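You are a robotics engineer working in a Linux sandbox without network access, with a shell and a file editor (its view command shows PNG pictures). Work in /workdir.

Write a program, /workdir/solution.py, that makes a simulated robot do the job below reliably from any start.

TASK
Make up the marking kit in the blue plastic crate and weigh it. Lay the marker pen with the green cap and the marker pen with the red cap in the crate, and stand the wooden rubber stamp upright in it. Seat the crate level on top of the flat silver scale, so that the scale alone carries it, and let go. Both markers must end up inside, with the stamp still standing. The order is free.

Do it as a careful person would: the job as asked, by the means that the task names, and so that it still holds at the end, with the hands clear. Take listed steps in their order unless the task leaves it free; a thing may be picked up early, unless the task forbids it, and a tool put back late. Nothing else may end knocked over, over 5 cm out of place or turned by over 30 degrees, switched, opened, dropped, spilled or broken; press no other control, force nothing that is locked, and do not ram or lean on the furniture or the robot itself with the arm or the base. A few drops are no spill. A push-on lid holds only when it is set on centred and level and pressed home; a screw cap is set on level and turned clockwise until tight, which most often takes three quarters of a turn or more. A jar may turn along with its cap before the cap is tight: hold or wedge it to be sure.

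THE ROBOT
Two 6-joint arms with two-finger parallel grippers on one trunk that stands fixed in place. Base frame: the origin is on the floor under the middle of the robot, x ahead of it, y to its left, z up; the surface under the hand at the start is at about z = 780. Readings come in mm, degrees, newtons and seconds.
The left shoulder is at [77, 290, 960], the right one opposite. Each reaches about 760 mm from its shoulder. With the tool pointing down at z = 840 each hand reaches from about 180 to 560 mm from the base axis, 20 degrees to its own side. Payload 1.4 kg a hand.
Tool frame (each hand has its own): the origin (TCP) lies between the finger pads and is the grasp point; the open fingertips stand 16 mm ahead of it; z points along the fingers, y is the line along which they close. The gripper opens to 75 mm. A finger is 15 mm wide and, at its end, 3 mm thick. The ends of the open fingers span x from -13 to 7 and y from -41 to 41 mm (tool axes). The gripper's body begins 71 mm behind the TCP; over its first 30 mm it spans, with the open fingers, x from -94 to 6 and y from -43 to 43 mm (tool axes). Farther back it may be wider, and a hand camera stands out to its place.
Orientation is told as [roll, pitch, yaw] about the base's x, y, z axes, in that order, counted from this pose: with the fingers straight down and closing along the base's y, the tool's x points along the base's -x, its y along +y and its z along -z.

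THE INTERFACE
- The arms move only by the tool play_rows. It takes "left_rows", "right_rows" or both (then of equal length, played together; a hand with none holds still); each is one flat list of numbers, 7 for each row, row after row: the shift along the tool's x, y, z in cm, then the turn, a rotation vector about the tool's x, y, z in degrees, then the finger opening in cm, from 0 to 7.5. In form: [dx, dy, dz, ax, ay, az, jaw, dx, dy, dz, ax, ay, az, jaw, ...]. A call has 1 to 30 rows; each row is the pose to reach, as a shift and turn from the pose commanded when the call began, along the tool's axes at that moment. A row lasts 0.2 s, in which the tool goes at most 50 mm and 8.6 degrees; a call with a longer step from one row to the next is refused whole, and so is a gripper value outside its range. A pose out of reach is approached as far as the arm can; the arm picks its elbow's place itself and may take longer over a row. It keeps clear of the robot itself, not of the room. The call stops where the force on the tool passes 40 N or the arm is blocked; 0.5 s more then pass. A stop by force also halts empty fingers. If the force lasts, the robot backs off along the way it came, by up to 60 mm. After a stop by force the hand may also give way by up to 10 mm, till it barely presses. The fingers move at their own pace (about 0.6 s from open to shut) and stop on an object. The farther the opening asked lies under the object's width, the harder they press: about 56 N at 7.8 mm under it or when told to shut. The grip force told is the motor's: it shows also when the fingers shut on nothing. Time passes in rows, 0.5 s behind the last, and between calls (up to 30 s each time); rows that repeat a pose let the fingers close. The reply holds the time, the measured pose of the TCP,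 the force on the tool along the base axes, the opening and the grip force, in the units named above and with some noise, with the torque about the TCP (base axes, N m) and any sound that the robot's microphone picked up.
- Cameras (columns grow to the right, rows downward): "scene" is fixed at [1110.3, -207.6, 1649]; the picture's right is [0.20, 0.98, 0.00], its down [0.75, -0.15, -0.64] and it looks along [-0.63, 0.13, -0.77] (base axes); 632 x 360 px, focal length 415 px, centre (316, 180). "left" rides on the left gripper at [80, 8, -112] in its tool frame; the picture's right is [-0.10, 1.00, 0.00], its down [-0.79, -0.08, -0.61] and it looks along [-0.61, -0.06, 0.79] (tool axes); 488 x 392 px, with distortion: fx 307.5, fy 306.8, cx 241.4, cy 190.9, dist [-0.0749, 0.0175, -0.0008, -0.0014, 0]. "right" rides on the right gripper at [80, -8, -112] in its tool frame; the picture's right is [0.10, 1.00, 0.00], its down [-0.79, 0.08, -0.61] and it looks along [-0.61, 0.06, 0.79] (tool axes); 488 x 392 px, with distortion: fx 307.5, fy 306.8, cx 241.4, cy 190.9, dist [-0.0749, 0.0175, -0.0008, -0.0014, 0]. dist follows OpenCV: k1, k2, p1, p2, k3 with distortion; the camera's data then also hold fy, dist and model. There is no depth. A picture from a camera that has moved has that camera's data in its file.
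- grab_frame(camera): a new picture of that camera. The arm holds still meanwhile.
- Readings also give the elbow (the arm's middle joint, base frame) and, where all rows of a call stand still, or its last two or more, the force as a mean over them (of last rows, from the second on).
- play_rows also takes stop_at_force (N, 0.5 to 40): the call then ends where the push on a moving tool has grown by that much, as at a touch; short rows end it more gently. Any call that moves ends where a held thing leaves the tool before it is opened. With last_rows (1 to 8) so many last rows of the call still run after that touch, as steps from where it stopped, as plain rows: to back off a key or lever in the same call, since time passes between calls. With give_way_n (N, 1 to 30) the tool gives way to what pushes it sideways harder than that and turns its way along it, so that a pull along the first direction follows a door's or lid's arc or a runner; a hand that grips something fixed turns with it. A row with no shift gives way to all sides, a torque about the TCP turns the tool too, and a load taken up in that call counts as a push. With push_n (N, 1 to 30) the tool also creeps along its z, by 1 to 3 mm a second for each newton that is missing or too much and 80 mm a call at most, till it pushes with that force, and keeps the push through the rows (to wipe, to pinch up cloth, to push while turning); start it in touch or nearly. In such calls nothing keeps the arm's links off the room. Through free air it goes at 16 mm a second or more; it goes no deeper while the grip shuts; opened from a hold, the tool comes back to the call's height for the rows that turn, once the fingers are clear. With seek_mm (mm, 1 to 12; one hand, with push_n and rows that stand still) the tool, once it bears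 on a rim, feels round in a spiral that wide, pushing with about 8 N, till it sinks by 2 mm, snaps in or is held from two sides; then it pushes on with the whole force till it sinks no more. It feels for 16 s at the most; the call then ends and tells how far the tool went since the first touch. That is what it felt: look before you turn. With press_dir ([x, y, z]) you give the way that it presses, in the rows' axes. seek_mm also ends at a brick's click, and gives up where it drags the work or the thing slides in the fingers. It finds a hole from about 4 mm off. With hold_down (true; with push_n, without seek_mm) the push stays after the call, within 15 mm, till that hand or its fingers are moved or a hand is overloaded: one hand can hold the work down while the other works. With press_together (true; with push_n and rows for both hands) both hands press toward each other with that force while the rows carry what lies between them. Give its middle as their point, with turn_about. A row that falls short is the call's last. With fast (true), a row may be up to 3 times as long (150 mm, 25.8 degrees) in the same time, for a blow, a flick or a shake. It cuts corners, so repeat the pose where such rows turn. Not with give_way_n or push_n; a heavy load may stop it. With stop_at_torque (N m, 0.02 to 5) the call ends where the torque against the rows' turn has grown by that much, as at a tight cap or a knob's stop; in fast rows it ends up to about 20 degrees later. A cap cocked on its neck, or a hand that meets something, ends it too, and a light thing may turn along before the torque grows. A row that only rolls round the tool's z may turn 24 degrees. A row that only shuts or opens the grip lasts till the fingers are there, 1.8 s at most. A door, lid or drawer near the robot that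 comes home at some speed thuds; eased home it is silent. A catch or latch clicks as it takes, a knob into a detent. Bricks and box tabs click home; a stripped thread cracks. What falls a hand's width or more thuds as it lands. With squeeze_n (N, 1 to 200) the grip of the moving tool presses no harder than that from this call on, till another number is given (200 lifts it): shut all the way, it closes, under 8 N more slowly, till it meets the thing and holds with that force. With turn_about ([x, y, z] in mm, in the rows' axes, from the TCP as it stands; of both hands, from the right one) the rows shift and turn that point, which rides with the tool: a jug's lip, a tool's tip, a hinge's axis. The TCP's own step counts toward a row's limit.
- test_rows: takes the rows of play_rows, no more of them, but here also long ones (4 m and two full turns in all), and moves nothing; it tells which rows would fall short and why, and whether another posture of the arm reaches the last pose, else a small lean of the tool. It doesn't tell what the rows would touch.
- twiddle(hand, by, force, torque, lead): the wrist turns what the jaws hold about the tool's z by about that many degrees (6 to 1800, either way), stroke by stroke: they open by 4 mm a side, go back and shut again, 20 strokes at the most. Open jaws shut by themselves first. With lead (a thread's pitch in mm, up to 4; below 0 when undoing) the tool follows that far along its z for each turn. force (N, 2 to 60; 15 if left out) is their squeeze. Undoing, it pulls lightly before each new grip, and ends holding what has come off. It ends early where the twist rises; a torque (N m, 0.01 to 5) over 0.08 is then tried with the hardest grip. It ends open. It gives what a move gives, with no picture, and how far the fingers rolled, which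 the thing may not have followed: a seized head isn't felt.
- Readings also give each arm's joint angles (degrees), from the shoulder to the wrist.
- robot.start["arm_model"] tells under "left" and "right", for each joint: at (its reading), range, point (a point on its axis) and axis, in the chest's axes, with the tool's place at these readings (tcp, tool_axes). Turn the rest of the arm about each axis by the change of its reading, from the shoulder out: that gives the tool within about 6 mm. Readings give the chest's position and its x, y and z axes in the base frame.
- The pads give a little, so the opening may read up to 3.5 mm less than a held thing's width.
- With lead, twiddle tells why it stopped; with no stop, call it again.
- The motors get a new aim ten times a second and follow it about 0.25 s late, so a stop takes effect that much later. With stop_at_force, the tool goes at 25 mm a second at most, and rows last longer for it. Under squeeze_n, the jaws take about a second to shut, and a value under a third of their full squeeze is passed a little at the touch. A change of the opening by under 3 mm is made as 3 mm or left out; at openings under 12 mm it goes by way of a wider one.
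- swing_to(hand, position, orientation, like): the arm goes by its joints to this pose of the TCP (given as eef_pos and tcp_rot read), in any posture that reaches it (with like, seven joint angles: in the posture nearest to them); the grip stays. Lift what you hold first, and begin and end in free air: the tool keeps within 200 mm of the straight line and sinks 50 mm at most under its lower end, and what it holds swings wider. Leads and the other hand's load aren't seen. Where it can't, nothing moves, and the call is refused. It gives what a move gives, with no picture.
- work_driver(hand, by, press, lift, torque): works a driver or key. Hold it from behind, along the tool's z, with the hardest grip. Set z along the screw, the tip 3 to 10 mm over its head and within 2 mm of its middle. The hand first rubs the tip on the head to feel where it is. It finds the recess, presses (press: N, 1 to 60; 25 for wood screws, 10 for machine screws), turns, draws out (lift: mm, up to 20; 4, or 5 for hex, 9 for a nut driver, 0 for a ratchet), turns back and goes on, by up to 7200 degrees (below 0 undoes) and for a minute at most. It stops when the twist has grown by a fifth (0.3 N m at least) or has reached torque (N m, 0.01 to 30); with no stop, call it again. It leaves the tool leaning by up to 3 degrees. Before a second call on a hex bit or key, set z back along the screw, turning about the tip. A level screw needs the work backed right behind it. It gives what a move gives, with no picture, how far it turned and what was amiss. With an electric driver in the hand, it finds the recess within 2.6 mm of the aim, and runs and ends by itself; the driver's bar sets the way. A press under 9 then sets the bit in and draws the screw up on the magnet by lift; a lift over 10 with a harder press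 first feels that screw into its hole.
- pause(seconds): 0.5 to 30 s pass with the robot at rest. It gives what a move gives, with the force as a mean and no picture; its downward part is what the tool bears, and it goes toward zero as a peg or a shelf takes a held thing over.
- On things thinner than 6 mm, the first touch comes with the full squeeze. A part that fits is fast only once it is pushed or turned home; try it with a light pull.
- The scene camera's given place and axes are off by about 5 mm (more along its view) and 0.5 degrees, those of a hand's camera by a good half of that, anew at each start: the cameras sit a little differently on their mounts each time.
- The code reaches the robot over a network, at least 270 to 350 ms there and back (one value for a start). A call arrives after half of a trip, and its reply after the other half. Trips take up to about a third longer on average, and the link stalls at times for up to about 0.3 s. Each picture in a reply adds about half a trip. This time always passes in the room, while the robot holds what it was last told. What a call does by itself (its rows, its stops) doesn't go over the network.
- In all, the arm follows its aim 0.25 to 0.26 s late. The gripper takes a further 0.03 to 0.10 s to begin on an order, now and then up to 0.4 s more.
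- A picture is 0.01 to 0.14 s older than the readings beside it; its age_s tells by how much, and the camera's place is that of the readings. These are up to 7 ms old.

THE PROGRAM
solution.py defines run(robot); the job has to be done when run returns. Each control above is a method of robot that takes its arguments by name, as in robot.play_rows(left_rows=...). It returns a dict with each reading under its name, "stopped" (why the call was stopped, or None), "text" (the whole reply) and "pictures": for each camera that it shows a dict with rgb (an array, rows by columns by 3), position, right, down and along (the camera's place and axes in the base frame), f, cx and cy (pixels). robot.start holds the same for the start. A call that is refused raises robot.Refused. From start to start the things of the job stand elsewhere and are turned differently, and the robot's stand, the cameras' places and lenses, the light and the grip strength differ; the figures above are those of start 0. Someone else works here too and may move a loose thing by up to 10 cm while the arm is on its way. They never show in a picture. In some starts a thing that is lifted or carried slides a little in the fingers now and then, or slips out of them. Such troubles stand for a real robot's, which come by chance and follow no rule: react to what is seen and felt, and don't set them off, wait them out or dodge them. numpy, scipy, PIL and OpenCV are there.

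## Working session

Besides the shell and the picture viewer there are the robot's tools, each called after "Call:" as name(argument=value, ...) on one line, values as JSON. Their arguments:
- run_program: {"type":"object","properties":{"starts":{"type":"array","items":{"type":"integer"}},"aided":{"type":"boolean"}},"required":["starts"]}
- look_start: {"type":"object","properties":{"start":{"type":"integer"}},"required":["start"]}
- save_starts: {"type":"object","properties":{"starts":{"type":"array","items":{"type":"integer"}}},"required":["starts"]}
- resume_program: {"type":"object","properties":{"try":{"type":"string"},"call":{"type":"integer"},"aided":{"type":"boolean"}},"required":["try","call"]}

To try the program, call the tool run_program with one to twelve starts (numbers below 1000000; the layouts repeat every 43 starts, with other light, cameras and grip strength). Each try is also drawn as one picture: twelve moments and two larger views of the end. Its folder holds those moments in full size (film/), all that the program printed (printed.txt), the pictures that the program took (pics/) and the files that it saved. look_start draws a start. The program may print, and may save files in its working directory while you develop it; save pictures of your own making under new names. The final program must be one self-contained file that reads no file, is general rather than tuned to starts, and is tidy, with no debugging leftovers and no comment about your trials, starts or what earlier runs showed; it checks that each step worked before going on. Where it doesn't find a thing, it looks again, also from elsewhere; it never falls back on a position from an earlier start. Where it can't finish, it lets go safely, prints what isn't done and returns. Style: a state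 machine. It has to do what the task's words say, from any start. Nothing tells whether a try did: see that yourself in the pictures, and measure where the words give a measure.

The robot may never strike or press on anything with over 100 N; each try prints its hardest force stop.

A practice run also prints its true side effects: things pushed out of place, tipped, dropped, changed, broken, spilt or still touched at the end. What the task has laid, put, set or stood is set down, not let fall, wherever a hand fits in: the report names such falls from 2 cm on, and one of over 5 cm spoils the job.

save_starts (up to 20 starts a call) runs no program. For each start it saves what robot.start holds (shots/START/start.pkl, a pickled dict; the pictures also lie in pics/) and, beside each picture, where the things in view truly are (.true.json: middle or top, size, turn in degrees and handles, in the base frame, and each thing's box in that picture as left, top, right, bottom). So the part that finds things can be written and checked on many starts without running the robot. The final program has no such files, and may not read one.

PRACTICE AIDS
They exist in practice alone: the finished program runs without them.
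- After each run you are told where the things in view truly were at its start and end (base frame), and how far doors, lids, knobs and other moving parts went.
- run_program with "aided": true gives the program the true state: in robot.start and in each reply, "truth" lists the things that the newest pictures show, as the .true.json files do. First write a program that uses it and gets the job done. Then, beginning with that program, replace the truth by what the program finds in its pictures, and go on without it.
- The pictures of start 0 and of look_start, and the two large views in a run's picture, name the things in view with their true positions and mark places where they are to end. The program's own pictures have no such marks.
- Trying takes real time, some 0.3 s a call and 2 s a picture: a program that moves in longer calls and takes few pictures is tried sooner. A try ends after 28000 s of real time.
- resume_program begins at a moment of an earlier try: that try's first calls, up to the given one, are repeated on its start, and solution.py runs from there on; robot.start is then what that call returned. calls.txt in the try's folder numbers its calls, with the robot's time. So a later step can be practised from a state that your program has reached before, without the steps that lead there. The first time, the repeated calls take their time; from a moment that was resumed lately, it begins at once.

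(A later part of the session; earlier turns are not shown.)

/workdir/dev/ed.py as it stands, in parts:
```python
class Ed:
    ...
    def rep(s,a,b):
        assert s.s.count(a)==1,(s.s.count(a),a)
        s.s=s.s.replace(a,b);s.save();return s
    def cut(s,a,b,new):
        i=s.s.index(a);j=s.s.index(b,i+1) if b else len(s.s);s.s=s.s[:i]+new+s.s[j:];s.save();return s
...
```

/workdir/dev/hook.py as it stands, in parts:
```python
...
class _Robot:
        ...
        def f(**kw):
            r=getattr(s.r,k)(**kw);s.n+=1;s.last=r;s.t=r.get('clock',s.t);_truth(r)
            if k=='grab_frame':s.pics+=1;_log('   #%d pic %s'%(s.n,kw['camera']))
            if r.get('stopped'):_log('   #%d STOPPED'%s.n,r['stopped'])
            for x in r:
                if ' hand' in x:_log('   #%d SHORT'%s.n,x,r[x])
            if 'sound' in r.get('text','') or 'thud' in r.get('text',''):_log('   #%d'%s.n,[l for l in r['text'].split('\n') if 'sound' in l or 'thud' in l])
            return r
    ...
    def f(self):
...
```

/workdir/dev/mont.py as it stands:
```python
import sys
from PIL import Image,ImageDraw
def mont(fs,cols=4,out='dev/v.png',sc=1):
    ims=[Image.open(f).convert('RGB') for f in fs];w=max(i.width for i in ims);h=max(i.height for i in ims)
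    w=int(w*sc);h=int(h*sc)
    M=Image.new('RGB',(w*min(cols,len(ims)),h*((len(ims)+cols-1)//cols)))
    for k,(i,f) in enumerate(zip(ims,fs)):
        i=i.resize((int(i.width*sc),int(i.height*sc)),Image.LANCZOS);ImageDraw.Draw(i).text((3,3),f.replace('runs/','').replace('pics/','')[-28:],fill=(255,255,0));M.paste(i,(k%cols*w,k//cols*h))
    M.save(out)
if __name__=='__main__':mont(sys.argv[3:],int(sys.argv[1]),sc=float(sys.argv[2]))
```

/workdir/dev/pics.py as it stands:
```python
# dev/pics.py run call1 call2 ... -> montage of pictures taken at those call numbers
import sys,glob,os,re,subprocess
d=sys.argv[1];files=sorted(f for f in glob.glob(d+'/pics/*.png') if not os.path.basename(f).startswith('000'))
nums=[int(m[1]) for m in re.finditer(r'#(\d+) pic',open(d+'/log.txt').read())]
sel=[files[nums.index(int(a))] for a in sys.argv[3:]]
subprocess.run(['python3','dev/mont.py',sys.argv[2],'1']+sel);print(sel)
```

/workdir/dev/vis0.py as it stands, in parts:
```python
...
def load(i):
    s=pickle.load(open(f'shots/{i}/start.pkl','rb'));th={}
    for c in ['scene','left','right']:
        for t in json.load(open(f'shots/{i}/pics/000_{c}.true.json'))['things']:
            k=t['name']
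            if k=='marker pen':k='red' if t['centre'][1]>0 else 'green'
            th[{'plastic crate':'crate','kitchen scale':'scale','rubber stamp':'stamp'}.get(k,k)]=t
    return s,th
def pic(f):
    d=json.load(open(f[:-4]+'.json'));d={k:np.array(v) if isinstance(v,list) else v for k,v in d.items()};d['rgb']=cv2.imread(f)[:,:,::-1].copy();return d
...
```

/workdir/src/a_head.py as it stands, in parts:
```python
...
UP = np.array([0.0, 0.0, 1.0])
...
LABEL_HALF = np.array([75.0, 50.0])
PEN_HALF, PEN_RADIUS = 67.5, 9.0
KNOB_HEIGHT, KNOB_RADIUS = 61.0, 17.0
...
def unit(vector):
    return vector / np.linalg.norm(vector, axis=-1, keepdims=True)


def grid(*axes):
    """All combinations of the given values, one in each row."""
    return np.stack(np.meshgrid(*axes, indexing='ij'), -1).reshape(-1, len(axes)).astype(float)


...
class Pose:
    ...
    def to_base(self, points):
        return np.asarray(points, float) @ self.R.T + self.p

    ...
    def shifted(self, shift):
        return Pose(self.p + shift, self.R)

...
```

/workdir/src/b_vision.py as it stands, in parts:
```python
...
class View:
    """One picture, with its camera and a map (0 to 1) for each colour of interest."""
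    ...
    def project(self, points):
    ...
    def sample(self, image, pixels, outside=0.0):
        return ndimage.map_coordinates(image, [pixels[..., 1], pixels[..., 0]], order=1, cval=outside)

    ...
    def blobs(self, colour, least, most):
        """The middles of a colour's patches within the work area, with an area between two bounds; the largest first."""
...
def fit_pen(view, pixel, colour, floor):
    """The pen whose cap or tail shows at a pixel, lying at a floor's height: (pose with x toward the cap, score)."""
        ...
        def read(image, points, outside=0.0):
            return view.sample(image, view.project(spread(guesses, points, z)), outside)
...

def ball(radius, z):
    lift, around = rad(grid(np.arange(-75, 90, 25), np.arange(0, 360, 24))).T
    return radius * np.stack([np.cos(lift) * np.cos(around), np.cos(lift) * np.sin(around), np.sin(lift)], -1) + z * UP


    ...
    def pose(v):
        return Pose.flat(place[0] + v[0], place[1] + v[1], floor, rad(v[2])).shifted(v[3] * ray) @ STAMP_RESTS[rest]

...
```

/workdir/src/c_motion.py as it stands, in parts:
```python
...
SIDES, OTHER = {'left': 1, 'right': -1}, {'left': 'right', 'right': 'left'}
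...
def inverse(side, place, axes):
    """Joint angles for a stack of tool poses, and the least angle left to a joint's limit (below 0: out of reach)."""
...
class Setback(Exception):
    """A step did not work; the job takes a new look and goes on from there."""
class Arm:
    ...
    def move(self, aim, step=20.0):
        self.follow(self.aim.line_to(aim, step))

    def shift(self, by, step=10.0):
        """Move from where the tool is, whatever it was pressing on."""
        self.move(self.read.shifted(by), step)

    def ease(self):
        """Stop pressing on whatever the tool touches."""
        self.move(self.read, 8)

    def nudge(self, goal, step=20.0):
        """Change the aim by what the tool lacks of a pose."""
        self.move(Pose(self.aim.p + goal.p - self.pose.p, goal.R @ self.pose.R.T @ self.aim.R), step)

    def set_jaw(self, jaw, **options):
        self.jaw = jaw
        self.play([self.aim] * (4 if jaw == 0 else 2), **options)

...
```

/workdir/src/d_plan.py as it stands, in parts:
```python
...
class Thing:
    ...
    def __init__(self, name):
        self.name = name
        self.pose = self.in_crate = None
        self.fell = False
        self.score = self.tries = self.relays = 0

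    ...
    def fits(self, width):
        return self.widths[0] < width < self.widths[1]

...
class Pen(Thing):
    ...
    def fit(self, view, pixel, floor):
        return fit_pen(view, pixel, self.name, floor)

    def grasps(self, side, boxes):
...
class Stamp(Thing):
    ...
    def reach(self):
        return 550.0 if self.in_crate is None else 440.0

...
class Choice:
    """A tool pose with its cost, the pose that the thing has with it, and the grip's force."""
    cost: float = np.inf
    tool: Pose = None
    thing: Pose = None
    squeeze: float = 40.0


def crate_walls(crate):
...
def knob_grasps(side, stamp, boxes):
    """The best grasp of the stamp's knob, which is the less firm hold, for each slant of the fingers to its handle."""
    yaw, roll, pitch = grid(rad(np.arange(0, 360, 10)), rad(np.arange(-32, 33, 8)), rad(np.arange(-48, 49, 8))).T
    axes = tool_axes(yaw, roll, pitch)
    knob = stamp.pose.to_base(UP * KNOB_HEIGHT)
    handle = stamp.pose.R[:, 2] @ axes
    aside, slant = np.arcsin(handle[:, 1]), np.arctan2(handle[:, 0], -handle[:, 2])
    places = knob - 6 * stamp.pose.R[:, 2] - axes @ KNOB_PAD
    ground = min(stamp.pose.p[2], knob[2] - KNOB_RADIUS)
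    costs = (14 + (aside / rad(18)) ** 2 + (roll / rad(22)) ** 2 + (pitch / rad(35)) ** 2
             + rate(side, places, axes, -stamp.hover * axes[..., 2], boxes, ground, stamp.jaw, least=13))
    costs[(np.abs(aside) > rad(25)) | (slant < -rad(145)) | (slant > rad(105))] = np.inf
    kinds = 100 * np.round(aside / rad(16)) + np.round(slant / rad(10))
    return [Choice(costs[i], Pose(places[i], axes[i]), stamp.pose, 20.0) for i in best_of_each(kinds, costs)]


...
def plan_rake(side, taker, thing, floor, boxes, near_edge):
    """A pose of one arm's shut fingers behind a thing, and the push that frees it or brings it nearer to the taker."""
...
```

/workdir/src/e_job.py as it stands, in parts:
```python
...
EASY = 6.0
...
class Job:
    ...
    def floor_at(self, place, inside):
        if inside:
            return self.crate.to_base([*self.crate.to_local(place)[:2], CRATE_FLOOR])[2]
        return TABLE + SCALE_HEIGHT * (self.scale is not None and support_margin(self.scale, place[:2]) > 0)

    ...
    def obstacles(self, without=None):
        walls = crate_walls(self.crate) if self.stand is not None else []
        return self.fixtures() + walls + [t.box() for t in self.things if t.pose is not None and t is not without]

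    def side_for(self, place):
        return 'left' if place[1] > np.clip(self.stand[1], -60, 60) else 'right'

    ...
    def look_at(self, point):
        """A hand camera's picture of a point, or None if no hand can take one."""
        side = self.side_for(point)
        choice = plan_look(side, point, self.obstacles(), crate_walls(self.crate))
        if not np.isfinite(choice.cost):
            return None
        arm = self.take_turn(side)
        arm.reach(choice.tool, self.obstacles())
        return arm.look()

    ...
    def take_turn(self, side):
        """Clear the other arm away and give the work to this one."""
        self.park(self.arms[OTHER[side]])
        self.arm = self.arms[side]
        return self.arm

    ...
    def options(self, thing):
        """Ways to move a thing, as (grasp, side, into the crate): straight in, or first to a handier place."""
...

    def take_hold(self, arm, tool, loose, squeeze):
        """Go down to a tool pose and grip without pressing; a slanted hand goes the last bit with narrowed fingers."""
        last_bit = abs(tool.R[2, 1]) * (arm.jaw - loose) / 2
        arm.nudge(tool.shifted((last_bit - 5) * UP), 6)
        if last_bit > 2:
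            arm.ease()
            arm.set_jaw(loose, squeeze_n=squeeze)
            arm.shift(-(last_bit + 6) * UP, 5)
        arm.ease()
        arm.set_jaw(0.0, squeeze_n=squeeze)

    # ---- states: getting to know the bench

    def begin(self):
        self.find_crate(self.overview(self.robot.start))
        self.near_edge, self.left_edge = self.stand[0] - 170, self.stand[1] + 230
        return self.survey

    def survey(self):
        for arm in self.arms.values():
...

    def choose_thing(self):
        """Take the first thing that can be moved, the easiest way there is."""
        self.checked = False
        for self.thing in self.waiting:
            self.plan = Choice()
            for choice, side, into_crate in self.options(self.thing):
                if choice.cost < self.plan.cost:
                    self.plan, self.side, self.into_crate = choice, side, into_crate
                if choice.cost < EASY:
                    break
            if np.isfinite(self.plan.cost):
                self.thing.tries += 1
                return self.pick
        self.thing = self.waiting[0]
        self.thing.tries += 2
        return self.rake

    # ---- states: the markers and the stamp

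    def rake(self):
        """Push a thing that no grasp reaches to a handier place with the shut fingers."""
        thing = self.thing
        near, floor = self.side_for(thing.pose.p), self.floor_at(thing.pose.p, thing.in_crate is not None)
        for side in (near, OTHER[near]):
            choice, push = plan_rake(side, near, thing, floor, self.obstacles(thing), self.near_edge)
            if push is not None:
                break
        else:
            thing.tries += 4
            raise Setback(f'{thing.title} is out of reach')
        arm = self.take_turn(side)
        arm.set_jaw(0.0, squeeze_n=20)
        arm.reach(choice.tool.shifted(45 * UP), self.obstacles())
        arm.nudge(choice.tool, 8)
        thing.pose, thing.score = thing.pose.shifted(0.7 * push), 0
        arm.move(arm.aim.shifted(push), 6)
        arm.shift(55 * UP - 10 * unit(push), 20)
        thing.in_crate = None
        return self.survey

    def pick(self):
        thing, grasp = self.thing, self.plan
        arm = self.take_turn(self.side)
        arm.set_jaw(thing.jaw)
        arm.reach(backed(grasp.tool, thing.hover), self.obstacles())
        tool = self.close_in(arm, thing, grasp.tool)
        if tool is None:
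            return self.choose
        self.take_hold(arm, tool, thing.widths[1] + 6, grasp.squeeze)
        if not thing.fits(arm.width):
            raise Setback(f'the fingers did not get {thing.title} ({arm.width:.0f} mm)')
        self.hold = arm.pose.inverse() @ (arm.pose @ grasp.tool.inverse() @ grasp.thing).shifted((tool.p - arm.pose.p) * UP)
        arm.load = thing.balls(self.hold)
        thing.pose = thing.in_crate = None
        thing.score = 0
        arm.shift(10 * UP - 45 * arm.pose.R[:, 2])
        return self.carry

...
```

```bash
cd /workdir; awk '/^pick.*red/{n++} n==1||n==3' runs/020_start28/log.txt | grep -vE "fit_plate|crate \[" | head -44 | cut -c1-125; grep -E " pic left" runs/020_start28/log.txt | head -6 | tr '\n' ' '
```

```text
pick #53 t=116 red
   plan cost 8.0 tilt 40 into=True tool [718 358 793] l sq40
   #54 l n=2 at [210 427 1062] off [-0 1 -0] [-0 0 0] F [1 -0 2] w 43.9
   #55 l n=21 at [665 346 845] off [-3 -2 3] [-0 0 -0] F [-5 -1 0] w 43.9
   #56 pic left
   spot red 0.78 [702 343 789] yaw -134 up 1.0 err [-29 -14] -2 | true [731 357 789] tilt 0
   #57 l n=3 at [677 346 824] off [2 0 9] [0 -1 1] F [2 -1 1] w 43.9
      nudge miss [5.0 2.8 5.6]
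   #58 pic left
   spot red 0.75 [695 339 789] yaw -135 up 1.0 err [-36 -18] -3 | true [731 357 789] tilt 0
   #59 l n=2 at [674 342 806] off [2 1 9] [0 -1 1] F [-0 -1 2] w 43.9
      nudge miss [-0.6 1.5 0.0]
   #60 l n=4 at [684 343 791] off [1 3 8] [0 -0 1] F [-13 -2 2] w 43.9
      nudge miss [-1.1 1.2 -0.8]
   #61 l n=2 at [685 343 792] off [0 0 1] [0 -0 0] F [2 1 -0] w 43.9
   #62 l n=2 at [683 343 790] off [-2 0 -1] [0 0 0] F [-3 0 -0] w 30.9
   #63 l n=3 at [686 344 791] off [3 1 11] [0 -1 -0] F [2 0 1] w 30.9
   #64 l n=2 at [685 344 791] off [-0 0 -0] [0 0 0] F [-1 1 -1] w 30.9
   #65 l n=4 at [685 344 791] off [-0 0 -0] [0 0 0] F [1 -0 -0] w 0.0
   !! Setback('the fingers did not get the red marker (0 mm)')
recover #65 t=148 
   #66 l n=2 at [689 342 796] off [4 -2 5] [-0 -1 -0] F [-1 -1 0] w 60.3
   #67 l n=8 at [667 339 855] off [3 -1 -6] [0 0 -0] F [6 1 -0] w 60.5
survey #67 t=152 
   #68 l n=21 at [212 429 1063] off [2 3 1] [1 -0 0] F [2 1 2] w 60.5
   #70 pic scene
   spot red 0.97 [728 357 789] yaw -130 up 1.0 err [-3 -0] 2 | true [731 357 789] tilt 0
   spot stamp 0.80 [461 354 780] yaw 135 up 1.0 err [-14 4] 13 | true [475 350 819] tilt 0
choose #70 t=158 
choose_thing #70 t=158 
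pick #73 t=179 red
   plan cost 5.0 tilt 35 into=True tool [684 329 794] l sq40
   #74 l n=2 at [656 336 850] off [1 3 8] [-0 -1 1] F [-2 0 1] w 44.2
   #75 l n=4 at [639 331 854] off [2 -1 7] [0 -1 1] F [1 0 1] w 44.2
   #76 pic left
   spot red 0.88 [692 341 789] yaw -137 up 1.0 err [-39 -16] -5 | true [731 357 789] tilt 0
   #77 l n=4 at [666 342 819] off [-0 -1 6] [0 -0 0] F [5 0 -0] w 44.2
      nudge miss [-2.1 0.5 -0.7]
   #78 pic left
   spot red 0.83 [693 342 789] yaw -137 up 1.0 err [-38 -15] -5 | true [731 357 789] tilt 0
   #79 l n=2 at [678 343 808] off [-1 0 6] [0 -0 0] F [-8 -1 1] w 44.2
      nudge miss [-0.3 0.9 -0.4]
   #80 l n=4 at [690 343 795] off [1 2 9] [-0 -1 0] F [3 1 1] w 44.2
      nudge miss [1.5 1.6 3.0]
   #56 pic left    #58 pic left    #73 pic left    #76 pic left    #78 pic left    #93 pic left 
```

```bash
cd /workdir; python3 dev/pics.py runs/020_start28 3 56 58 78; ls runs/020_start28/film; cat runs/020_start28/printed.txt | tail -5
```

```text
['runs/020_start28/pics/072_left.png', 'runs/020_start28/pics/075_left.png', 'runs/020_start28/pics/099_left.png']
00_0s.png
01_32s.png
02_76s.png
03_159s.png
04_250s.png
05_354s.png
06_449s.png
07_534s.png
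08_608s.png
09_655s.png
10_669s.png
11_701s.png
Setback in pick: the fingers did not get the red marker (0 mm)
Setback in pick: the fingers did not get the red marker (0 mm)
Setback in pick: the fingers did not get the red marker (0 mm)
Not done: the red marker is not in the crate as it should be
calls 292 pics 68 clock 700.0 setbacks 10
```

View /workdir/dev/v.png

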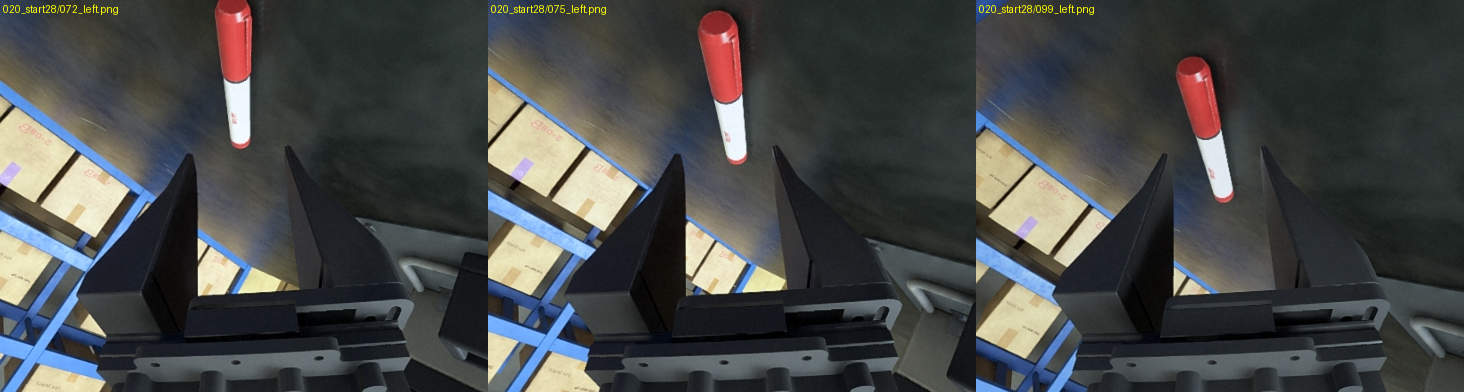

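```bash
cd /workdir; python3 - <<'P'
import sys;sys.path.insert(0,'dev')
from ed import Ed
Ed('src/a_head.py').rep('PEN_HALF, PEN_RADIUS = 67.5, 9.0','PEN_HALF, PEN_RADIUS, BARREL_WIDTH = 67.5, 9.0, 16.5')
Ed('src/b_vision.py').rep('''def ball(radius, z):''','''def barrel_height(view, pose):
    """How far above a pose a pen has to lie for its white barrel to look as wide as it does; 0 where that can't be told."""
    offsets = np.arange(-18, 18.1, 0.25)
    middles = pose.to_base(grid(np.linspace(-52, 8, 5), [0], [0]))
    across = unit(np.cross(middles - view.pose.p, pose.R[:, 0]))
    widths = []
    for line in view.project(middles[:, None] + offsets[:, None] * across[:, None]):
        light = np.exp(view.sample(view.light, line))
        ground, white = max(light[:12].mean(), light[-12:].mean()), np.percentile(light, 80)
        if white > 1.4 * ground and not view.sample(view.hidden, line, 1).any():
            widths.append(np.ptp(offsets[light > ground + 0.35 * (white - ground)]))
    if len(widths) < 3 or np.linalg.norm(pose.p - view.pose.p) > 260:
        return 0.0
    return float(np.clip((view.pose.p[2] - pose.p[2]) * (1 - BARREL_WIDTH / np.median(widths)), -15, 15))


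def ball(radius, z):''')
P
cat > dev/tw2.py <<'P'
exec(open('dev/hp.py').read())
V=pickle.load(open('dev/views.pkl','rb'))
rows=[];prev=None
for h in V:
    if h['name']=='stamp' or h['state']!='pick':prev=None;continue
    v=View(pic(h['file']));v.hidden=h['hidden'];floor=780 if h['true'][2]<795 else 792
    r=[(*fit_pen(v,px,h['name'],floor),px) for px in v.blobs(h['name'],20,2500)[:3]]
    if not r:prev=None;continue
    p,s,px=max(r,key=lambda f:f[1]);dz=barrel_height(v,p);q,s2=fit_pen(v,px,h['name'],floor+dz);dz2=dz+barrel_height(v,q)
    ray=unit(p.p-v.pose.p);cur=(h,p,q,dz,s,s2,dz2)
    if prev and prev[0]['name']==h['name'] and 20<np.linalg.norm(prev[0]['tool'][0]-h['tool'][0])<60 and prev[0]['file'][:16]==h['file'][:16]:
        rows.append((np.degrees(np.arccos(-ray[2])),np.linalg.norm((p.p-prev[1].p)[:2]),np.linalg.norm((q.p-prev[2].p)[:2]),prev[3],dz,dz2,s,s2,np.linalg.norm((p.p-h['true'])[:2]),np.linalg.norm((q.p-h['true'])[:2])));prev=None
    else:prev=cur
R=np.array(rows);np.set_printoptions(precision=2,suppress=True,linewidth=150)
for a,b in((0,30),(30,45),(45,55),(55,90)):
    m=R[(R[:,0]>=a)&(R[:,0]<b)];print(a,len(m),'mean',m.mean(0)[1:],'sd dz',m[:,4].std().round(1),'diff',(m[:,3]-m[:,4]).std().round(1),'zeros',(m[:,4]==0).sum())
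P
python3 dev/tw2.py
```

```text
0 22 mean [12.33 10.48  1.04  0.22 -0.24  0.88  0.88  8.63 10.54] sd dz 5.3 diff 3.0 zeros 4
30 17 mean [15.83 14.53  1.55 -1.41 -1.4   0.92  0.91  9.6   9.7 ] sd dz 4.1 diff 4.5 zeros 7
45 9 mean [ 4.12  5.4  -0.22 -1.63 -1.83  0.89  0.89  6.73  6.95] sd dz 3.4 diff 1.2 zeros 2
55 30 mean [ 8.11 10.38 -2.79 -2.45 -2.49  0.85  0.83 19.24 12.73] sd dz 8.6 diff 3.3 zeros 0
```

```bash
cd /workdir; cp -r src dev/src_v020; python3 - <<'P'
import sys;sys.path.insert(0,'dev')
from ed import Ed
Ed('src/d_plan.py').rep('''        return fit_pen(view, pixel, self.name, floor)
''','''        """The barrel's width helps to tell its distance, which the camera's height alone tells badly at a slant."""
        pose, score = fit_pen(view, pixel, self.name, floor)
        if height := barrel_height(view, pose):
            pose = fit_pen(view, pixel, self.name, floor + height)[0].shifted(-height * UP)
        return pose, score
''').rep('''    """A tool pose with its cost, the pose that the thing has with it, and the grip's force."""''','''    """A tool pose with its cost, the pose that the thing has with it, and how it is gripped."""''').rep('''    squeeze: float = 40.0
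''','''    squeeze: float = 40.0
    on_floor: bool = True
''').rep('stamp.pose, 20.0) for i','stamp.pose, 20.0, False) for i').rep('self.score = self.tries = self.relays = 0','self.score = self.tries = self.misses = self.relays = 0')
Ed('src/c_motion.py').rep('''    def nudge(self''','''    def feel_down(self, steps=3):
        """Sink by small steps till the tool stops following, because it bears on something."""
        for _ in range(steps):
            height = self.read.p[2]
            self.move(self.aim.shifted(-6 * UP), 4)
            if self.read.p[2] > height - 3:
                return

    def nudge(self''')
Ed('src/e_job.py').cut('    def take_hold(','    # ---- states: getting','''    def take_hold(self, arm, tool, grasp, loose):
        """Go down to a tool pose and grip without pressing; a slanted hand goes the last bit with narrowed fingers."""
        last_bit = abs(tool.R[2, 1]) * (arm.jaw - loose) / 2
        arm.nudge(tool.shifted((last_bit - (1 if grasp.on_floor else 5)) * UP), 6)
        if grasp.on_floor:
            arm.feel_down()
        if last_bit > 2:
            arm.ease()
            arm.set_jaw(loose, squeeze_n=grasp.squeeze)
            arm.shift(-(last_bit + 6) * UP, 5)
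        arm.ease()
        arm.set_jaw(0.0, squeeze_n=grasp.squeeze)

    def plan_push(self, thing):
        """The way to rake a thing to a handier place, as (side, tool pose, push), or None."""
        near, floor = self.side_for(thing.pose.p), self.floor_at(thing.pose.p, thing.in_crate is not None)
        for side in (near, OTHER[near]):
            choice, push = plan_rake(side, near, thing, floor, self.obstacles(thing), self.near_edge)
            if push is not None:
                return side, choice.tool, push
        return None

''').rep('''        self.take_hold(arm, tool, thing.widths[1] + 6, grasp.squeeze)
        if not thing.fits(arm.width):
''','''        self.take_hold(arm, tool, grasp, thing.widths[1] + 6)
        if not thing.fits(arm.width):
            thing.misses += 1
''').rep('''        self.hold = arm.pose.inverse() @ (arm.pose @ grasp.tool.inverse() @ grasp.thing).shifted((tool.p - arm.pose.p) * UP)
''','''        self.hold = grasp.tool.inverse() @ grasp.thing
''').cut('''    def choose_thing(self):''','''        arm = self.take_turn(side)
        arm.set_jaw(0.0, squeeze_n=20)''','''    def choose_thing(self):
        """Take the first thing that can be moved, the easiest way there is; rake one that can't, or that was missed twice."""
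        self.checked = False
        waiting = self.waiting
        for self.thing in waiting:
            if self.thing.misses >= 2:
                self.thing.misses = 0
                if self.plan_push(self.thing):
                    return self.rake
            self.plan = Choice()
            for choice, side, into_crate in self.options(self.thing):
                if choice.cost < self.plan.cost:
                    self.plan, self.side, self.into_crate = choice, side, into_crate
                if choice.cost < EASY:
                    break
            if np.isfinite(self.plan.cost):
                self.thing.tries += 1
                return self.pick
        self.thing = waiting[0]
        return self.rake

    # ---- states: the markers and the stamp

    def rake(self):
        """Push a thing to a handier place with the shut fingers."""
        thing, plan = self.thing, self.plan_push(self.thing)
        thing.tries += 2 if plan else 6
        if plan is None:
            thing.score = 0
            raise Setback(f'{thing.title} is out of reach')
        side, tool, push = plan
''').rep('''        arm.reach(choice.tool.shifted(45 * UP), self.obstacles())
        arm.nudge(choice.tool, 8)
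        thing.pose, thing.score = thing.pose.shifted(0.7 * push), 0
        arm.move(arm.aim.shifted(push), 6)
''','''        arm.reach(tool.shifted(45 * UP), self.obstacles())
        arm.nudge(tool, 8)
        if thing.in_crate is None:
            arm.feel_down()
            arm.shift(-3 * UP)
        thing.pose, thing.score = thing.pose.shifted(0.7 * push), 0
        arm.move(arm.aim.shifted(push), 6)
''')
P
dev/build.sh dev; grep -h "held:" runs/0{15,20}_*/log.txt | tr -d '[]' | awk '{printf "%d,%d,%d ", $7-$3,$8-$4,$9-$5}'
```

```text
1672 solution.py
0,-7,5 5,-3,-1 -1,-3,-5 1,0,1 -6,-2,-7 3,-3,-3 3,-3,2 -5,-3,-6 -8,-6,-6 1,2,3 -11,4,0 8,0,1 9,8,2 5,6,-6 6,-2,9 -5,4,5 -11,-7,-13 8,-18,-3 3,-1,2 -7,1,-1 5,-3,6 5,0,-2 -6,-6,-4 8,-7,5 -10,4,2 -1,6,-5 18,7,11 4,3,2 6,-1,4 -13,-2,21 -20,9,19 4,17,2 -1,4,2 3,3,0 8,6,5 4,7,3 -10,-2,2 3,-3,-2 -4,1,3 0,-3,1 11,-2,9 -15,2,0 -4,-5,-5 8,-6,8 -2,-1,3 -5,-2,2 40,-3,6 15,-3,-8 -3,0,2 18,5,19 3,3,1 -6,1,6 -7,-15,-3 -30,11,20 14,3,20 -11,-2,-2 
```

Call:
run_program(starts=[27,28,3,7,10,12,5,1], aided=true)

```text
start 27: the program ran to its end; ended at 314 s after 142 calls; force stops 0; side effects: none; picture: runs/021_start27/film.png
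truly, at the start (base frame, mm): marker pen middle [388.0, -412.0, 789.0], turned -106.0 degrees; route crate top [591.0, -59.0, 792.0], turned 1.0 degrees; marker pen middle [661.0, 180.0, 789.0], turned -138.0 degrees; rubber stamp middle [457.0, 159.0, 819.0], turned 46.0 degrees; plastic crate middle [591.0, -59.0, 865.0], turned 1.0 degrees; kitchen scale middle [639.0, -377.0, 789.0], turned -104.0 degrees; kitchen scale tare button middle [535.0, -421.0, 799.0], slid to -0.0 (shut 0.0, open 2.0)
truly, at the end (base frame, mm): marker pen middle [654.0, -374.0, 818.0], turned 139.0 degrees; route crate top [636.0, -374.0, 810.0], turned 0.0 degrees; marker pen middle [550.0, -415.0, 820.0], turned 96.0 degrees; rubber stamp middle [664.0, -319.0, 849.0], turned -149.0 degrees; plastic crate middle [636.0, -374.0, 883.0], turned 0.0 degrees; kitchen scale middle [639.0, -377.0, 789.0], turned -104.0 degrees
truly, parts that move: kitchen scale tare button slides from 0 (shut) to 2 (open) mm: -0 at the start, -0 to 2 on the way, 2 at the end; printer lid turns from 0 (shut) to 105 (open) degrees: -0 at the start, -0 to -0 on the way, -0 at the end
Done: the kit is in the crate, and the crate on the scale.
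calls 142 pics 39 clock 312.9 setbacks 0

start 28: the program ran to its end; ended at 635 s after 261 calls; force stops 0; side effects: none; picture: runs/021_start28/film.png
truly, at the start (base frame, mm): marker pen middle [376.0, -243.0, 789.0], turned -159.0 degrees; route crate top [617.0, 71.0, 792.0], turned 7.0 degrees; marker pen middle [731.0, 357.0, 789.0], turned -132.0 degrees; rubber stamp middle [475.0, 350.0, 819.0], turned 122.0 degrees; plastic crate middle [617.0, 71.0, 865.0], turned 7.0 degrees; kitchen scale middle [610.0, -250.0, 789.0], turned 179.0 degrees; kitchen scale tare button middle [543.0, -159.0, 799.0], slid to -0.0 (shut 0.0, open 2.0)
truly, at the end (base frame, mm): marker pen middle [641.0, -191.0, 818.0], turned -18.0 degrees; route crate top [604.0, -229.0, 810.0], turned 1.0 degrees; marker pen middle [471.0, -258.0, 820.0], turned 77.0 degrees; rubber stamp middle [635.0, -152.0, 849.0], turned 164.0 degrees; plastic crate middle [604.0, -229.0, 883.0], turned 1.0 degrees; kitchen scale middle [610.0, -250.0, 789.0], turned 179.0 degrees
truly, parts that move: kitchen scale tare button slides from 0 (shut) to 2 (open) mm: -0 at the start, -0 to 2 on the way, 2 at the end; print key slides from 0 (shut) to 3 (open) mm: -0 at the start, -0 to -0 on the way, -0 at the end; printer lid turns from 0 (shut) to 105 (open) degrees: -0 at the start, -0 to -0 on the way, -0 at the end
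Setback in pick: the fingers did not get the red marker (0 mm)
Setback in pick: the fingers did not get the red marker (0 mm)
Setback in pick: the fingers did not get the red marker (0 mm)
Setback in pick: the fingers did not get the red marker (0 mm)
Setback in carry: the left arm was stopped: stopped in row 9 (left hand): the held thing left the tool; the commanded pose is now the measured one
Done: the kit is in the crate, and the crate on the scale.
calls 261 pics 57 clock 634.5 setbacks 5

start 3: the program ran to its end; ended at 493 s after 200 calls; force stops 0; side effects: none; picture: runs/021_start3/film.png
truly, at the start (base frame, mm): marker pen middle [423.0, -257.0, 789.0], turned -44.0 degrees; route crate top [576.0, 2.0, 792.0], turned 0.0 degrees; marker pen middle [772.0, 311.0, 789.0], turned -79.0 degrees; rubber stamp middle [426.0, 348.0, 819.0], turned 111.0 degrees; plastic crate middle [576.0, 2.0, 865.0], turned 0.0 degrees; kitchen scale middle [671.0, -290.0, 789.0], turned 89.0 degrees
truly, at the end (base frame, mm): marker pen middle [629.0, -316.0, 818.0], turned 131.0 degrees; route crate top [663.0, -284.0, 810.0], turned 0.0 degrees; marker pen middle [717.0, 324.0, 789.0], turned -69.0 degrees; rubber stamp middle [695.0, -255.0, 849.0], turned 176.0 degrees; plastic crate middle [662.0, -284.0, 883.0], turned 0.0 degrees; kitchen scale middle [671.0, -290.0, 789.0], turned 89.0 degrees
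truly, parts that move: kitchen scale tare button slides from 0 (shut) to 2 (open) mm: -0 at the start, -0 to 2 on the way, 2 at the end; print key slides from 0 (shut) to 3 (open) mm: -0 at the start, -0 to -0 on the way, -0 at the end; printer lid turns from 0 (shut) to 105 (open) degrees: -0 at the start, -0 to -0 on the way, -0 at the end
Setback in pick: the fingers did not get the red marker (0 mm)
Setback in pick: the fingers did not get the red marker (0 mm)
Not done: the red marker is not in the crate as it should be
calls 200 pics 53 clock 492.6 setbacks 2

start 7: the program ran to its end; ended at 427 s after 193 calls; force stops 1, the hardest at 40 N; side effects: none; picture: runs/021_start7/film.png
truly, at the start (base frame, mm): marker pen middle [421.0, -329.0, 789.0], turned -146.0 degrees; route crate top [628.0, -76.0, 792.0], turned -177.0 degrees; marker pen middle [743.0, 193.0, 789.0], turned -105.0 degrees; rubber stamp middle [436.0, 157.0, 819.0], turned -57.0 degrees; plastic crate middle [628.0, -76.0, 865.0], turned -177.0 degrees; kitchen scale middle [648.0, -393.0, 789.0], turned -76.0 degrees; kitchen scale tare button middle [576.0, -481.0, 799.0], slid to -0.0 (shut 0.0, open 2.0)
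truly, at the end (base frame, mm): marker pen middle [643.0, -410.0, 820.0], turned -48.0 degrees; route crate top [645.0, -379.0, 810.0], turned 177.0 degrees; marker pen middle [554.0, -387.0, 818.0], turned -90.0 degrees; rubber stamp middle [754.0, -334.0, 849.0], turned -2.0 degrees; plastic crate middle [645.0, -379.0, 883.0], turned 177.0 degrees; kitchen scale middle [648.0, -393.0, 789.0], turned -76.0 degrees
truly, parts that move: kitchen scale tare button slides from 0 (shut) to 2 (open) mm: -0 at the start, -0 to 2 on the way, 2 at the end; print key slides from 0 (shut) to 3 (open) mm: -0 at the start, -0 to -0 on the way, -0 at the end; printer lid turns from 0 (shut) to 105 (open) degrees: -0 at the start, -0 to -0 on the way, -0 at the end
Setback in pick: the fingers did not get the stamp (1 mm)
Done: the kit is in the crate, and the crate on the scale.
calls 193 pics 48 clock 426.1 setbacks 1

start 10: the program ran to its end; ended at 1016 s after 375 calls; force stops 0; side effects: none; picture: runs/021_start10/film.png
truly, at the start (base frame, mm): marker pen middle [503.0, -394.0, 789.0], turned 111.0 degrees; route crate top [726.0, 15.0, 792.0], turned -170.0 degrees; marker pen middle [691.0, 248.0, 789.0], turned 24.0 degrees; rubber stamp middle [694.0, 349.0, 819.0], turned -27.0 degrees; plastic crate middle [726.0, 15.0, 865.0], turned -170.0 degrees; kitchen scale middle [768.0, -288.0, 789.0], turned 90.0 degrees
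truly, at the end (base frame, mm): marker pen middle [552.0, -309.0, 790.0], turned -179.0 degrees; route crate top [740.0, 42.0, 792.0], turned -172.0 degrees; marker pen middle [547.0, 262.0, 788.0], turned 0.0 degrees; rubber stamp middle [560.0, 350.0, 819.0], turned -1.0 degrees; plastic crate middle [740.0, 42.0, 865.0], turned -172.0 degrees; kitchen scale middle [768.0, -288.0, 789.0], turned 90.0 degrees
truly, parts that move: kitchen scale tare button slides from 0 (shut) to 2 (open) mm: -0 at the start, -0 to -0 on the way, -0 at the end; printer lid turns from 0 (shut) to 105 (open) degrees: -0 at the start, -0 to -0 on the way, -0 at the end
Setback in grip_crate: the fingers did not get the wall of the crate (0 mm)
Setback in grip_crate: the fingers did not get the wall of the crate (0 mm)
Setback in grip_crate: the fingers did not get the wall of the crate (0 mm)
Setback in rake: the green marker is out of reach
Setback in rake: the green marker is out of reach
Setback in rake: the red marker is out of reach
Setback in rake: the red marker is out of reach
Setback in rake: the stamp is out of reach
Setback in rake: the stamp is out of reach
Setback in grip_crate: the fingers did not get the wall of the crate (0 mm)
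Setback in grip_crate: the fingers did not get the wall of the crate (0 mm)
Setback in grip_crate: the fingers did not get the wall of the crate (0 mm)
Setback in grip_crate: the fingers did not get the wall of the crate (0 mm)
Not done: the green marker is not in the crate as it should be; the red marker is not in the crate as it should be; the stamp is not in the crate as it should be; the crate is not seated on the scale
calls 375 pics 86 clock 1011.6 setbacks 13

start 12: the program ran to its end; ended at 438 s after 165 calls; force stops 0; side effects: none; picture: runs/021_start12/film.png
truly, at the start (base frame, mm): marker pen middle [405.0, -338.0, 789.0], turned -173.0 degrees; route crate top [697.0, 50.0, 792.0], turned 1.0 degrees; marker pen middle [717.0, 279.0, 789.0], turned -11.0 degrees; rubber stamp middle [461.0, 352.0, 819.0], turned 126.0 degrees; plastic crate middle [697.0, 50.0, 865.0], turned 1.0 degrees; kitchen scale middle [666.0, -293.0, 789.0], turned 82.0 degrees
truly, at the end (base frame, mm): marker pen middle [668.0, -273.0, 818.0], turned -24.0 degrees; route crate top [665.0, -275.0, 810.0], turned -2.0 degrees; marker pen middle [717.0, 279.0, 789.0], turned -11.0 degrees; rubber stamp middle [678.0, -219.0, 849.0], turned -135.0 degrees; plastic crate middle [665.0, -275.0, 883.0], turned -2.0 degrees; kitchen scale middle [666.0, -293.0, 789.0], turned 82.0 degrees
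truly, parts that move: kitchen scale tare button slides from 0 (shut) to 2 (open) mm: -0 at the start, -0 to 2 on the way, 2 at the end
Not done: the red marker is not in the crate as it should be
calls 165 pics 52 clock 437.5 setbacks 0

start 5: the program ran to its end; ended at 493 s after 235 calls; force stops 0; side effects: none; picture: runs/021_start5/film.png
truly, at the start (base frame, mm): marker pen middle [473.0, -465.0, 789.0], turned 89.0 degrees; route crate top [693.0, -20.0, 792.0], turned -2.0 degrees; marker pen middle [698.0, 199.0, 789.0], turned -14.0 degrees; rubber stamp middle [543.0, 239.0, 819.0], turned -138.0 degrees; plastic crate middle [693.0, -20.0, 865.0], turned -2.0 degrees; kitchen scale middle [639.0, -380.0, 789.0], turned 88.0 degrees
truly, at the end (base frame, mm): marker pen middle [603.0, -360.0, 819.0], turned -51.0 degrees; route crate top [625.0, -338.0, 810.0], turned -3.0 degrees; marker pen middle [698.0, 195.0, 789.0], turned -13.0 degrees; rubber stamp middle [696.0, -307.0, 849.0], turned -154.0 degrees; plastic crate middle [624.0, -338.0, 883.0], turned -3.0 degrees; kitchen scale middle [639.0, -380.0, 789.0], turned 88.0 degrees
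truly, parts that move: kitchen scale tare button slides from 0 (shut) to 2 (open) mm: -0 at the start, -0 to 2 on the way, 2 at the end; printer lid turns from 0 (shut) to 105 (open) degrees: -0 at the start, -0 to -0 on the way, -0 at the end
Setback in carry: the crate is not in sight
Setback in pick: the fingers did not get the red marker (0 mm)
Setback in rake: the red marker is out of reach
Setback in rake: the red marker is out of reach
Setback in rake: the red marker is out of reach
Not done: the red marker is not in the crate as it should be
calls 235 pics 70 clock 492.8 setbacks 5

start 1: the program ran to its end; ended at 287 s after 138 calls; force stops 0; side effects: none; picture: runs/021_start1/film.png
truly, at the start (base frame, mm): marker pen middle [407.0, -358.0, 789.0], turned 91.0 degrees; route crate top [589.0, -1.0, 792.0], turned -175.0 degrees; marker pen middle [603.0, 206.0, 789.0], turned 12.0 degrees; rubber stamp middle [383.0, 258.0, 819.0], turned 69.0 degrees; plastic crate middle [589.0, -1.0, 865.0], turned -175.0 degrees; kitchen scale middle [560.0, -312.0, 789.0], turned -179.0 degrees
truly, at the end (base frame, mm): marker pen middle [560.0, -298.0, 818.0], turned 139.0 degrees; route crate top [564.0, -300.0, 810.0], turned 179.0 degrees; marker pen middle [471.0, -341.0, 819.0], turned -75.0 degrees; rubber stamp middle [564.0, -245.0, 849.0], turned -151.0 degrees; plastic crate middle [564.0, -300.0, 883.0], turned 179.0 degrees; kitchen scale middle [560.0, -312.0, 789.0], turned -179.0 degrees; kitchen scale tare button middle [490.0, -224.0, 797.0], slid to 2.0 (shut 0.0, open 2.0)
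truly, parts that move: printer lid turns from 0 (shut) to 105 (open) degrees: -0 at the start, -0 to -0 on the way, -0 at the end; kitchen scale tare button slides from 0 (shut) to 2 (open) mm: -0 at the start, -0 to 2 on the way, 2 at the end
Done: the kit is in the crate, and the crate on the scale.
calls 138 pics 39 clock 285.9 setbacks 0
```

```bash
cd /workdir; awk '/^grip_crate/{n++} n==1' runs/021_start10/log.txt | grep -vE "fit_plate" | head -22 | cut -c1-125; echo; awk '/^pick.*red/{n++} n>=1' runs/021_start12/log.txt | grep -E "^(pick|rake|search)|spot red|plan cost" | head -24 | cut -c1-110;  python3 dev/pics.py runs/021_start10 3 $(grep "pic right" runs/021_start10/log.txt | head -1 | tr -d '#' | awk '{print $1}')
```

```text
grip_crate #5 t=9 
   goal [573 17 0 0]
   plan_crate_grip 1.5 [-100 -144 145] tilt 55
   #6 r n=2 at [210 -426 1063] off [-0 0 1] [-0 0 0] F [2 0 2] w 75.0
   #7 r n=24 at [613 -149 985] off [0 1 6] [0 -1 0] F [1 1 4] w 75.0
   #8 pic scene
   crate [723.3 6.8 10.7 0.0] err [-3 -8 0] 0.7 tilt 0
   #9 pic right
   fit_rim [0.0 -34.6 0.0] -13.5 0.68
   #10 r n=6 at [633 -184 965] off [-3 2 3] [0 -0 1] F [-2 0 2] w 75.0
      nudge miss [-3.7 2.2 -3.3]
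   #11 r n=4 at [655 -184 949] off [0 5 12] [0 -1 0] F [-7 -2 1] w 75.0
      nudge miss [3.6 2.6 8.8]
   #12 r n=4 at [665 -192 935] off [5 -1 22] [1 -3 -0] F [-10 -3 1] w 75.0
      nudge miss [5.5 -5.3 10.0]
   #13 r n=4 at [661 -193 920] off [1 -1 7] [-0 -1 -0] F [-0 0 0] w 0.0
   !! Setback('the fingers did not get the wall of the crate (0 mm)')
recover #13 t=29 
   #14 r n=2 at [662 -196 920] off [2 -4 7] [-0 -1 -1] F [-5 -1 0] w 59.9
   #15 r n=8 at [631 -196 969] off [2 -2 -14] [-0 2 0] F [1 -1 -3] w 59.9
survey #15 t=34 
   #16 r n=25 at [215 -427 1063] off [4 -1 1] [-0 -0 -0] F [3 0 2] w 59.9

pick #49 t=102 red
   plan cost 6.8 tilt 38 into=True tool [686 283 793] l sq40
   spot red 0.81 [757 270 789] yaw -13 up 1.0 err [40 -9] -2 | true [717 279 789] tilt 0
pick #52 t=124 red
   plan cost 10.4 tilt 45 into=True tool [711 280 793] l sq40
   spot red 0.78 [686 289 789] yaw 166 up 1.0 err [-31 10] -3 | true [717 279 789] tilt 0
pick #55 t=138 red
   plan cost 6.3 tilt 38 into=True tool [681 290 793] l sq40
   spot red 0.81 [759 271 789] yaw -13 up 1.0 err [42 -8] -2 | true [717 279 789] tilt 0
pick #58 t=154 red
   plan cost 10.4 tilt 45 into=True tool [714 281 793] l sq40
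   spot red 0.79 [729 279 789] yaw -12 up 1.0 err [12 -0] -1 | true [717 279 789] tilt 0
   spot red 0.76 [694 284 789] yaw 170 up 1.0 err [-23 5] 1 | true [717 279 789] tilt 0
pick #63 t=170 red
   plan cost 5.9 tilt 38 into=True tool [688 285 793] l sq40
   spot red 0.81 [758 269 789] yaw -13 up 1.0 err [41 -10] -2 | true [717 279 789] tilt 0
pick #66 t=178 red
   plan cost 10.6 tilt 45 into=True tool [713 280 793] l sq40
   spot red 0.79 [687 289 789] yaw 167 up 1.0 err [-30 10] -2 | true [717 279 789] tilt 0
pick #69 t=192 red
   plan cost 6.4 tilt 38 into=True tool [681 290 793] l sq40
   spot red 0.80 [759 271 789] yaw -12 up 1.0 err [42 -8] -1 | true [717 279 789] tilt 0
pick #72 t=208 red
   plan cost 10.4 tilt 45 into=True tool [714 281 793] l sq40
['runs/021_start10/pics/012_right.png']
```

```bash
cd /workdir; python3 dev/pics.py runs/021_start12 3 $(awk '/^pick.*red/{n++} n>=1' runs/021_start12/log.txt | grep "pic left" | head -2 | tr -d '#' | awk '{print $1}') >/dev/null; python3 - <<'P'
import cv2,numpy as np
a=cv2.imread('dev/v.png')[:392,:976];b=cv2.imread('runs/021_start10/pics/012_right.png')
cv2.imwrite('dev/v.png',np.hstack([b,a]))
P
```

```text
(no output)
```

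View /workdir/dev/v.png

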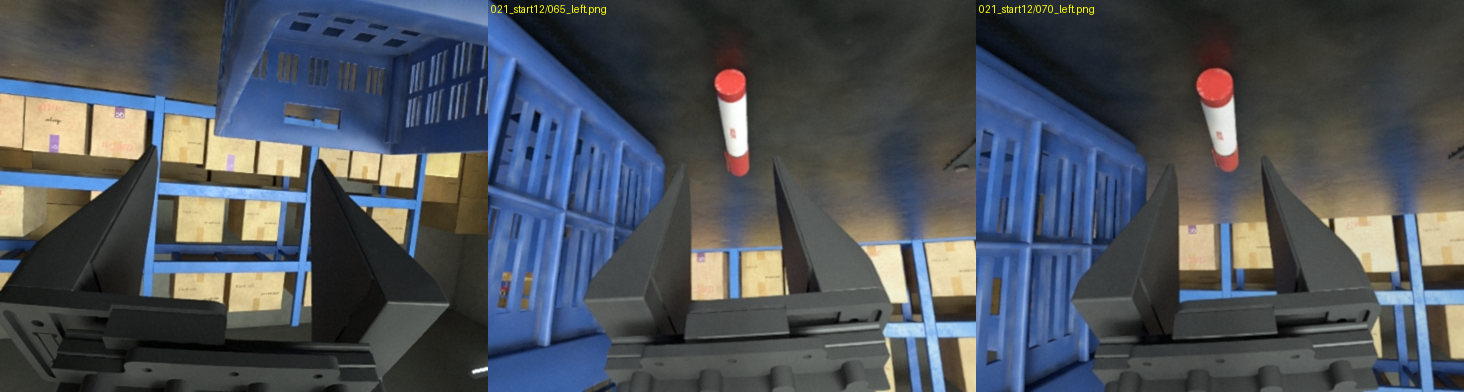

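```bash
cd /workdir; for s in 3 5; do echo == $s; awk '/^(pick|rake).*red/{n++} n>=1' runs/021_start$s/log.txt | grep -E "^(pick|rake|search)|spot red|plan cost|!!|n=4 at.*w 0" | head -19 | cut -c1-100 | sed -E 's/ t=[0-9]+//; s/^ +//; s/up 1.0 //; s/tilt 0$//; s/into=True tool//; s/spot red//' | tr '\n' ';'; echo; done; grep -B4 "not in sight" runs/021_start5/log.txt | cut -c1-120
```

```text
== 3
rake #70 red;#71 l n=4 at [211 427 1063] off [0 1 0] [0 -0 0] F [1 -0 0] w 0.0; 0.83 [736 298 789] yaw -82 err [-10 -14] -2 | true [746 312 788] tilt 145;pick #80 red;plan cost 17.0 tilt 35 into=False tool [730 316 795] l sq40; 0.99 [739 322 789] yaw -81 err [-7 10] -1 | true [746 312 788] tilt 145; 0.83 [739 321 789] yaw -81 err [-7 9] -1 | true [746 312 788] tilt 145;pick #85 red;plan cost 13.0 tilt 35 into=False tool [730 319 795] l sq40; 0.92 [738 317 789] yaw -82 err [-8 5] -2 | true [746 312 788] tilt 145; 0.94 [737 313 789] yaw -75 err [-9 1] 5 | true [746 312 788] tilt 145;pick #91 red;plan cost 13.0 tilt 35 into=False tool [723 331 795] l sq40; 0.83 [738 321 789] yaw -81 err [-8 9] -1 | true [746 312 788] tilt 145;pick #94 red;plan cost 12.5 tilt 31 into=False tool [726 338 795] l sq40; 0.72 [741 317 789] yaw -81 err [-5 5] -1 | true [746 312 788] tilt 145;pick #97 red;plan cost 12.9 tilt 35 into=False tool [731 315 795] l sq40;
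== 5
pick #122 red;plan cost 20.5 tilt 40  [657 212 793] l sq40; 0.89 [702 201 789] yaw -13 err [4 2] 1 | true [698 199 789] ; 0.83 [708 198 789] yaw -13 err [10 -1] 1 | true [698 199 789] ;#135 l n=4 at [673 219 807] off [4 -1 4] [-1 -1 0] F [1 0 1] w 0.0;!! Setback('the fingers did not get the red marker (0 mm)'); 0.95 [699 190 789] yaw -12 err [1 -5] 1 | true [698 195 789] tilt 18;rake #141 red;!! Setback('the red marker is out of reach'); 0.95 [699 190 789] yaw -12 err [1 -5] 1 | true [698 195 789] tilt 18;rake #143 red;!! Setback('the red marker is out of reach'); 0.95 [699 190 789] yaw -12 err [1 -5] 1 | true [698 195 789] tilt 18;rake #145 red;!! Setback('the red marker is out of reach'); 0.95 [699 190 789] yaw -12 err [1 -5] 1 | true [698 195 789] tilt 18; 0.94 [699 190 789] yaw -12 err [1 -5] 1 | true [698 195 789] tilt 18; 0.94 [699 190 789] yaw -12 err [1 -5] 1 | true [698 195 789] tilt 18; 0.94 [699 190 789] yaw -12 err [1 -5] 1 | true [698 195 789] tilt 18;
   #66 l n=6 at [529 226 841] off [-3 0 -11] [0 2 -0] F [1 -0 -2] w 29.2
carry #66 t=145 
   #68 l n=53 at [655 43 1030] off [0 2 0] [0 -0 -0] F [-4 2 -1] w 29.2
   #69 pic scene
   !! Setback('the crate is not in sight')
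```

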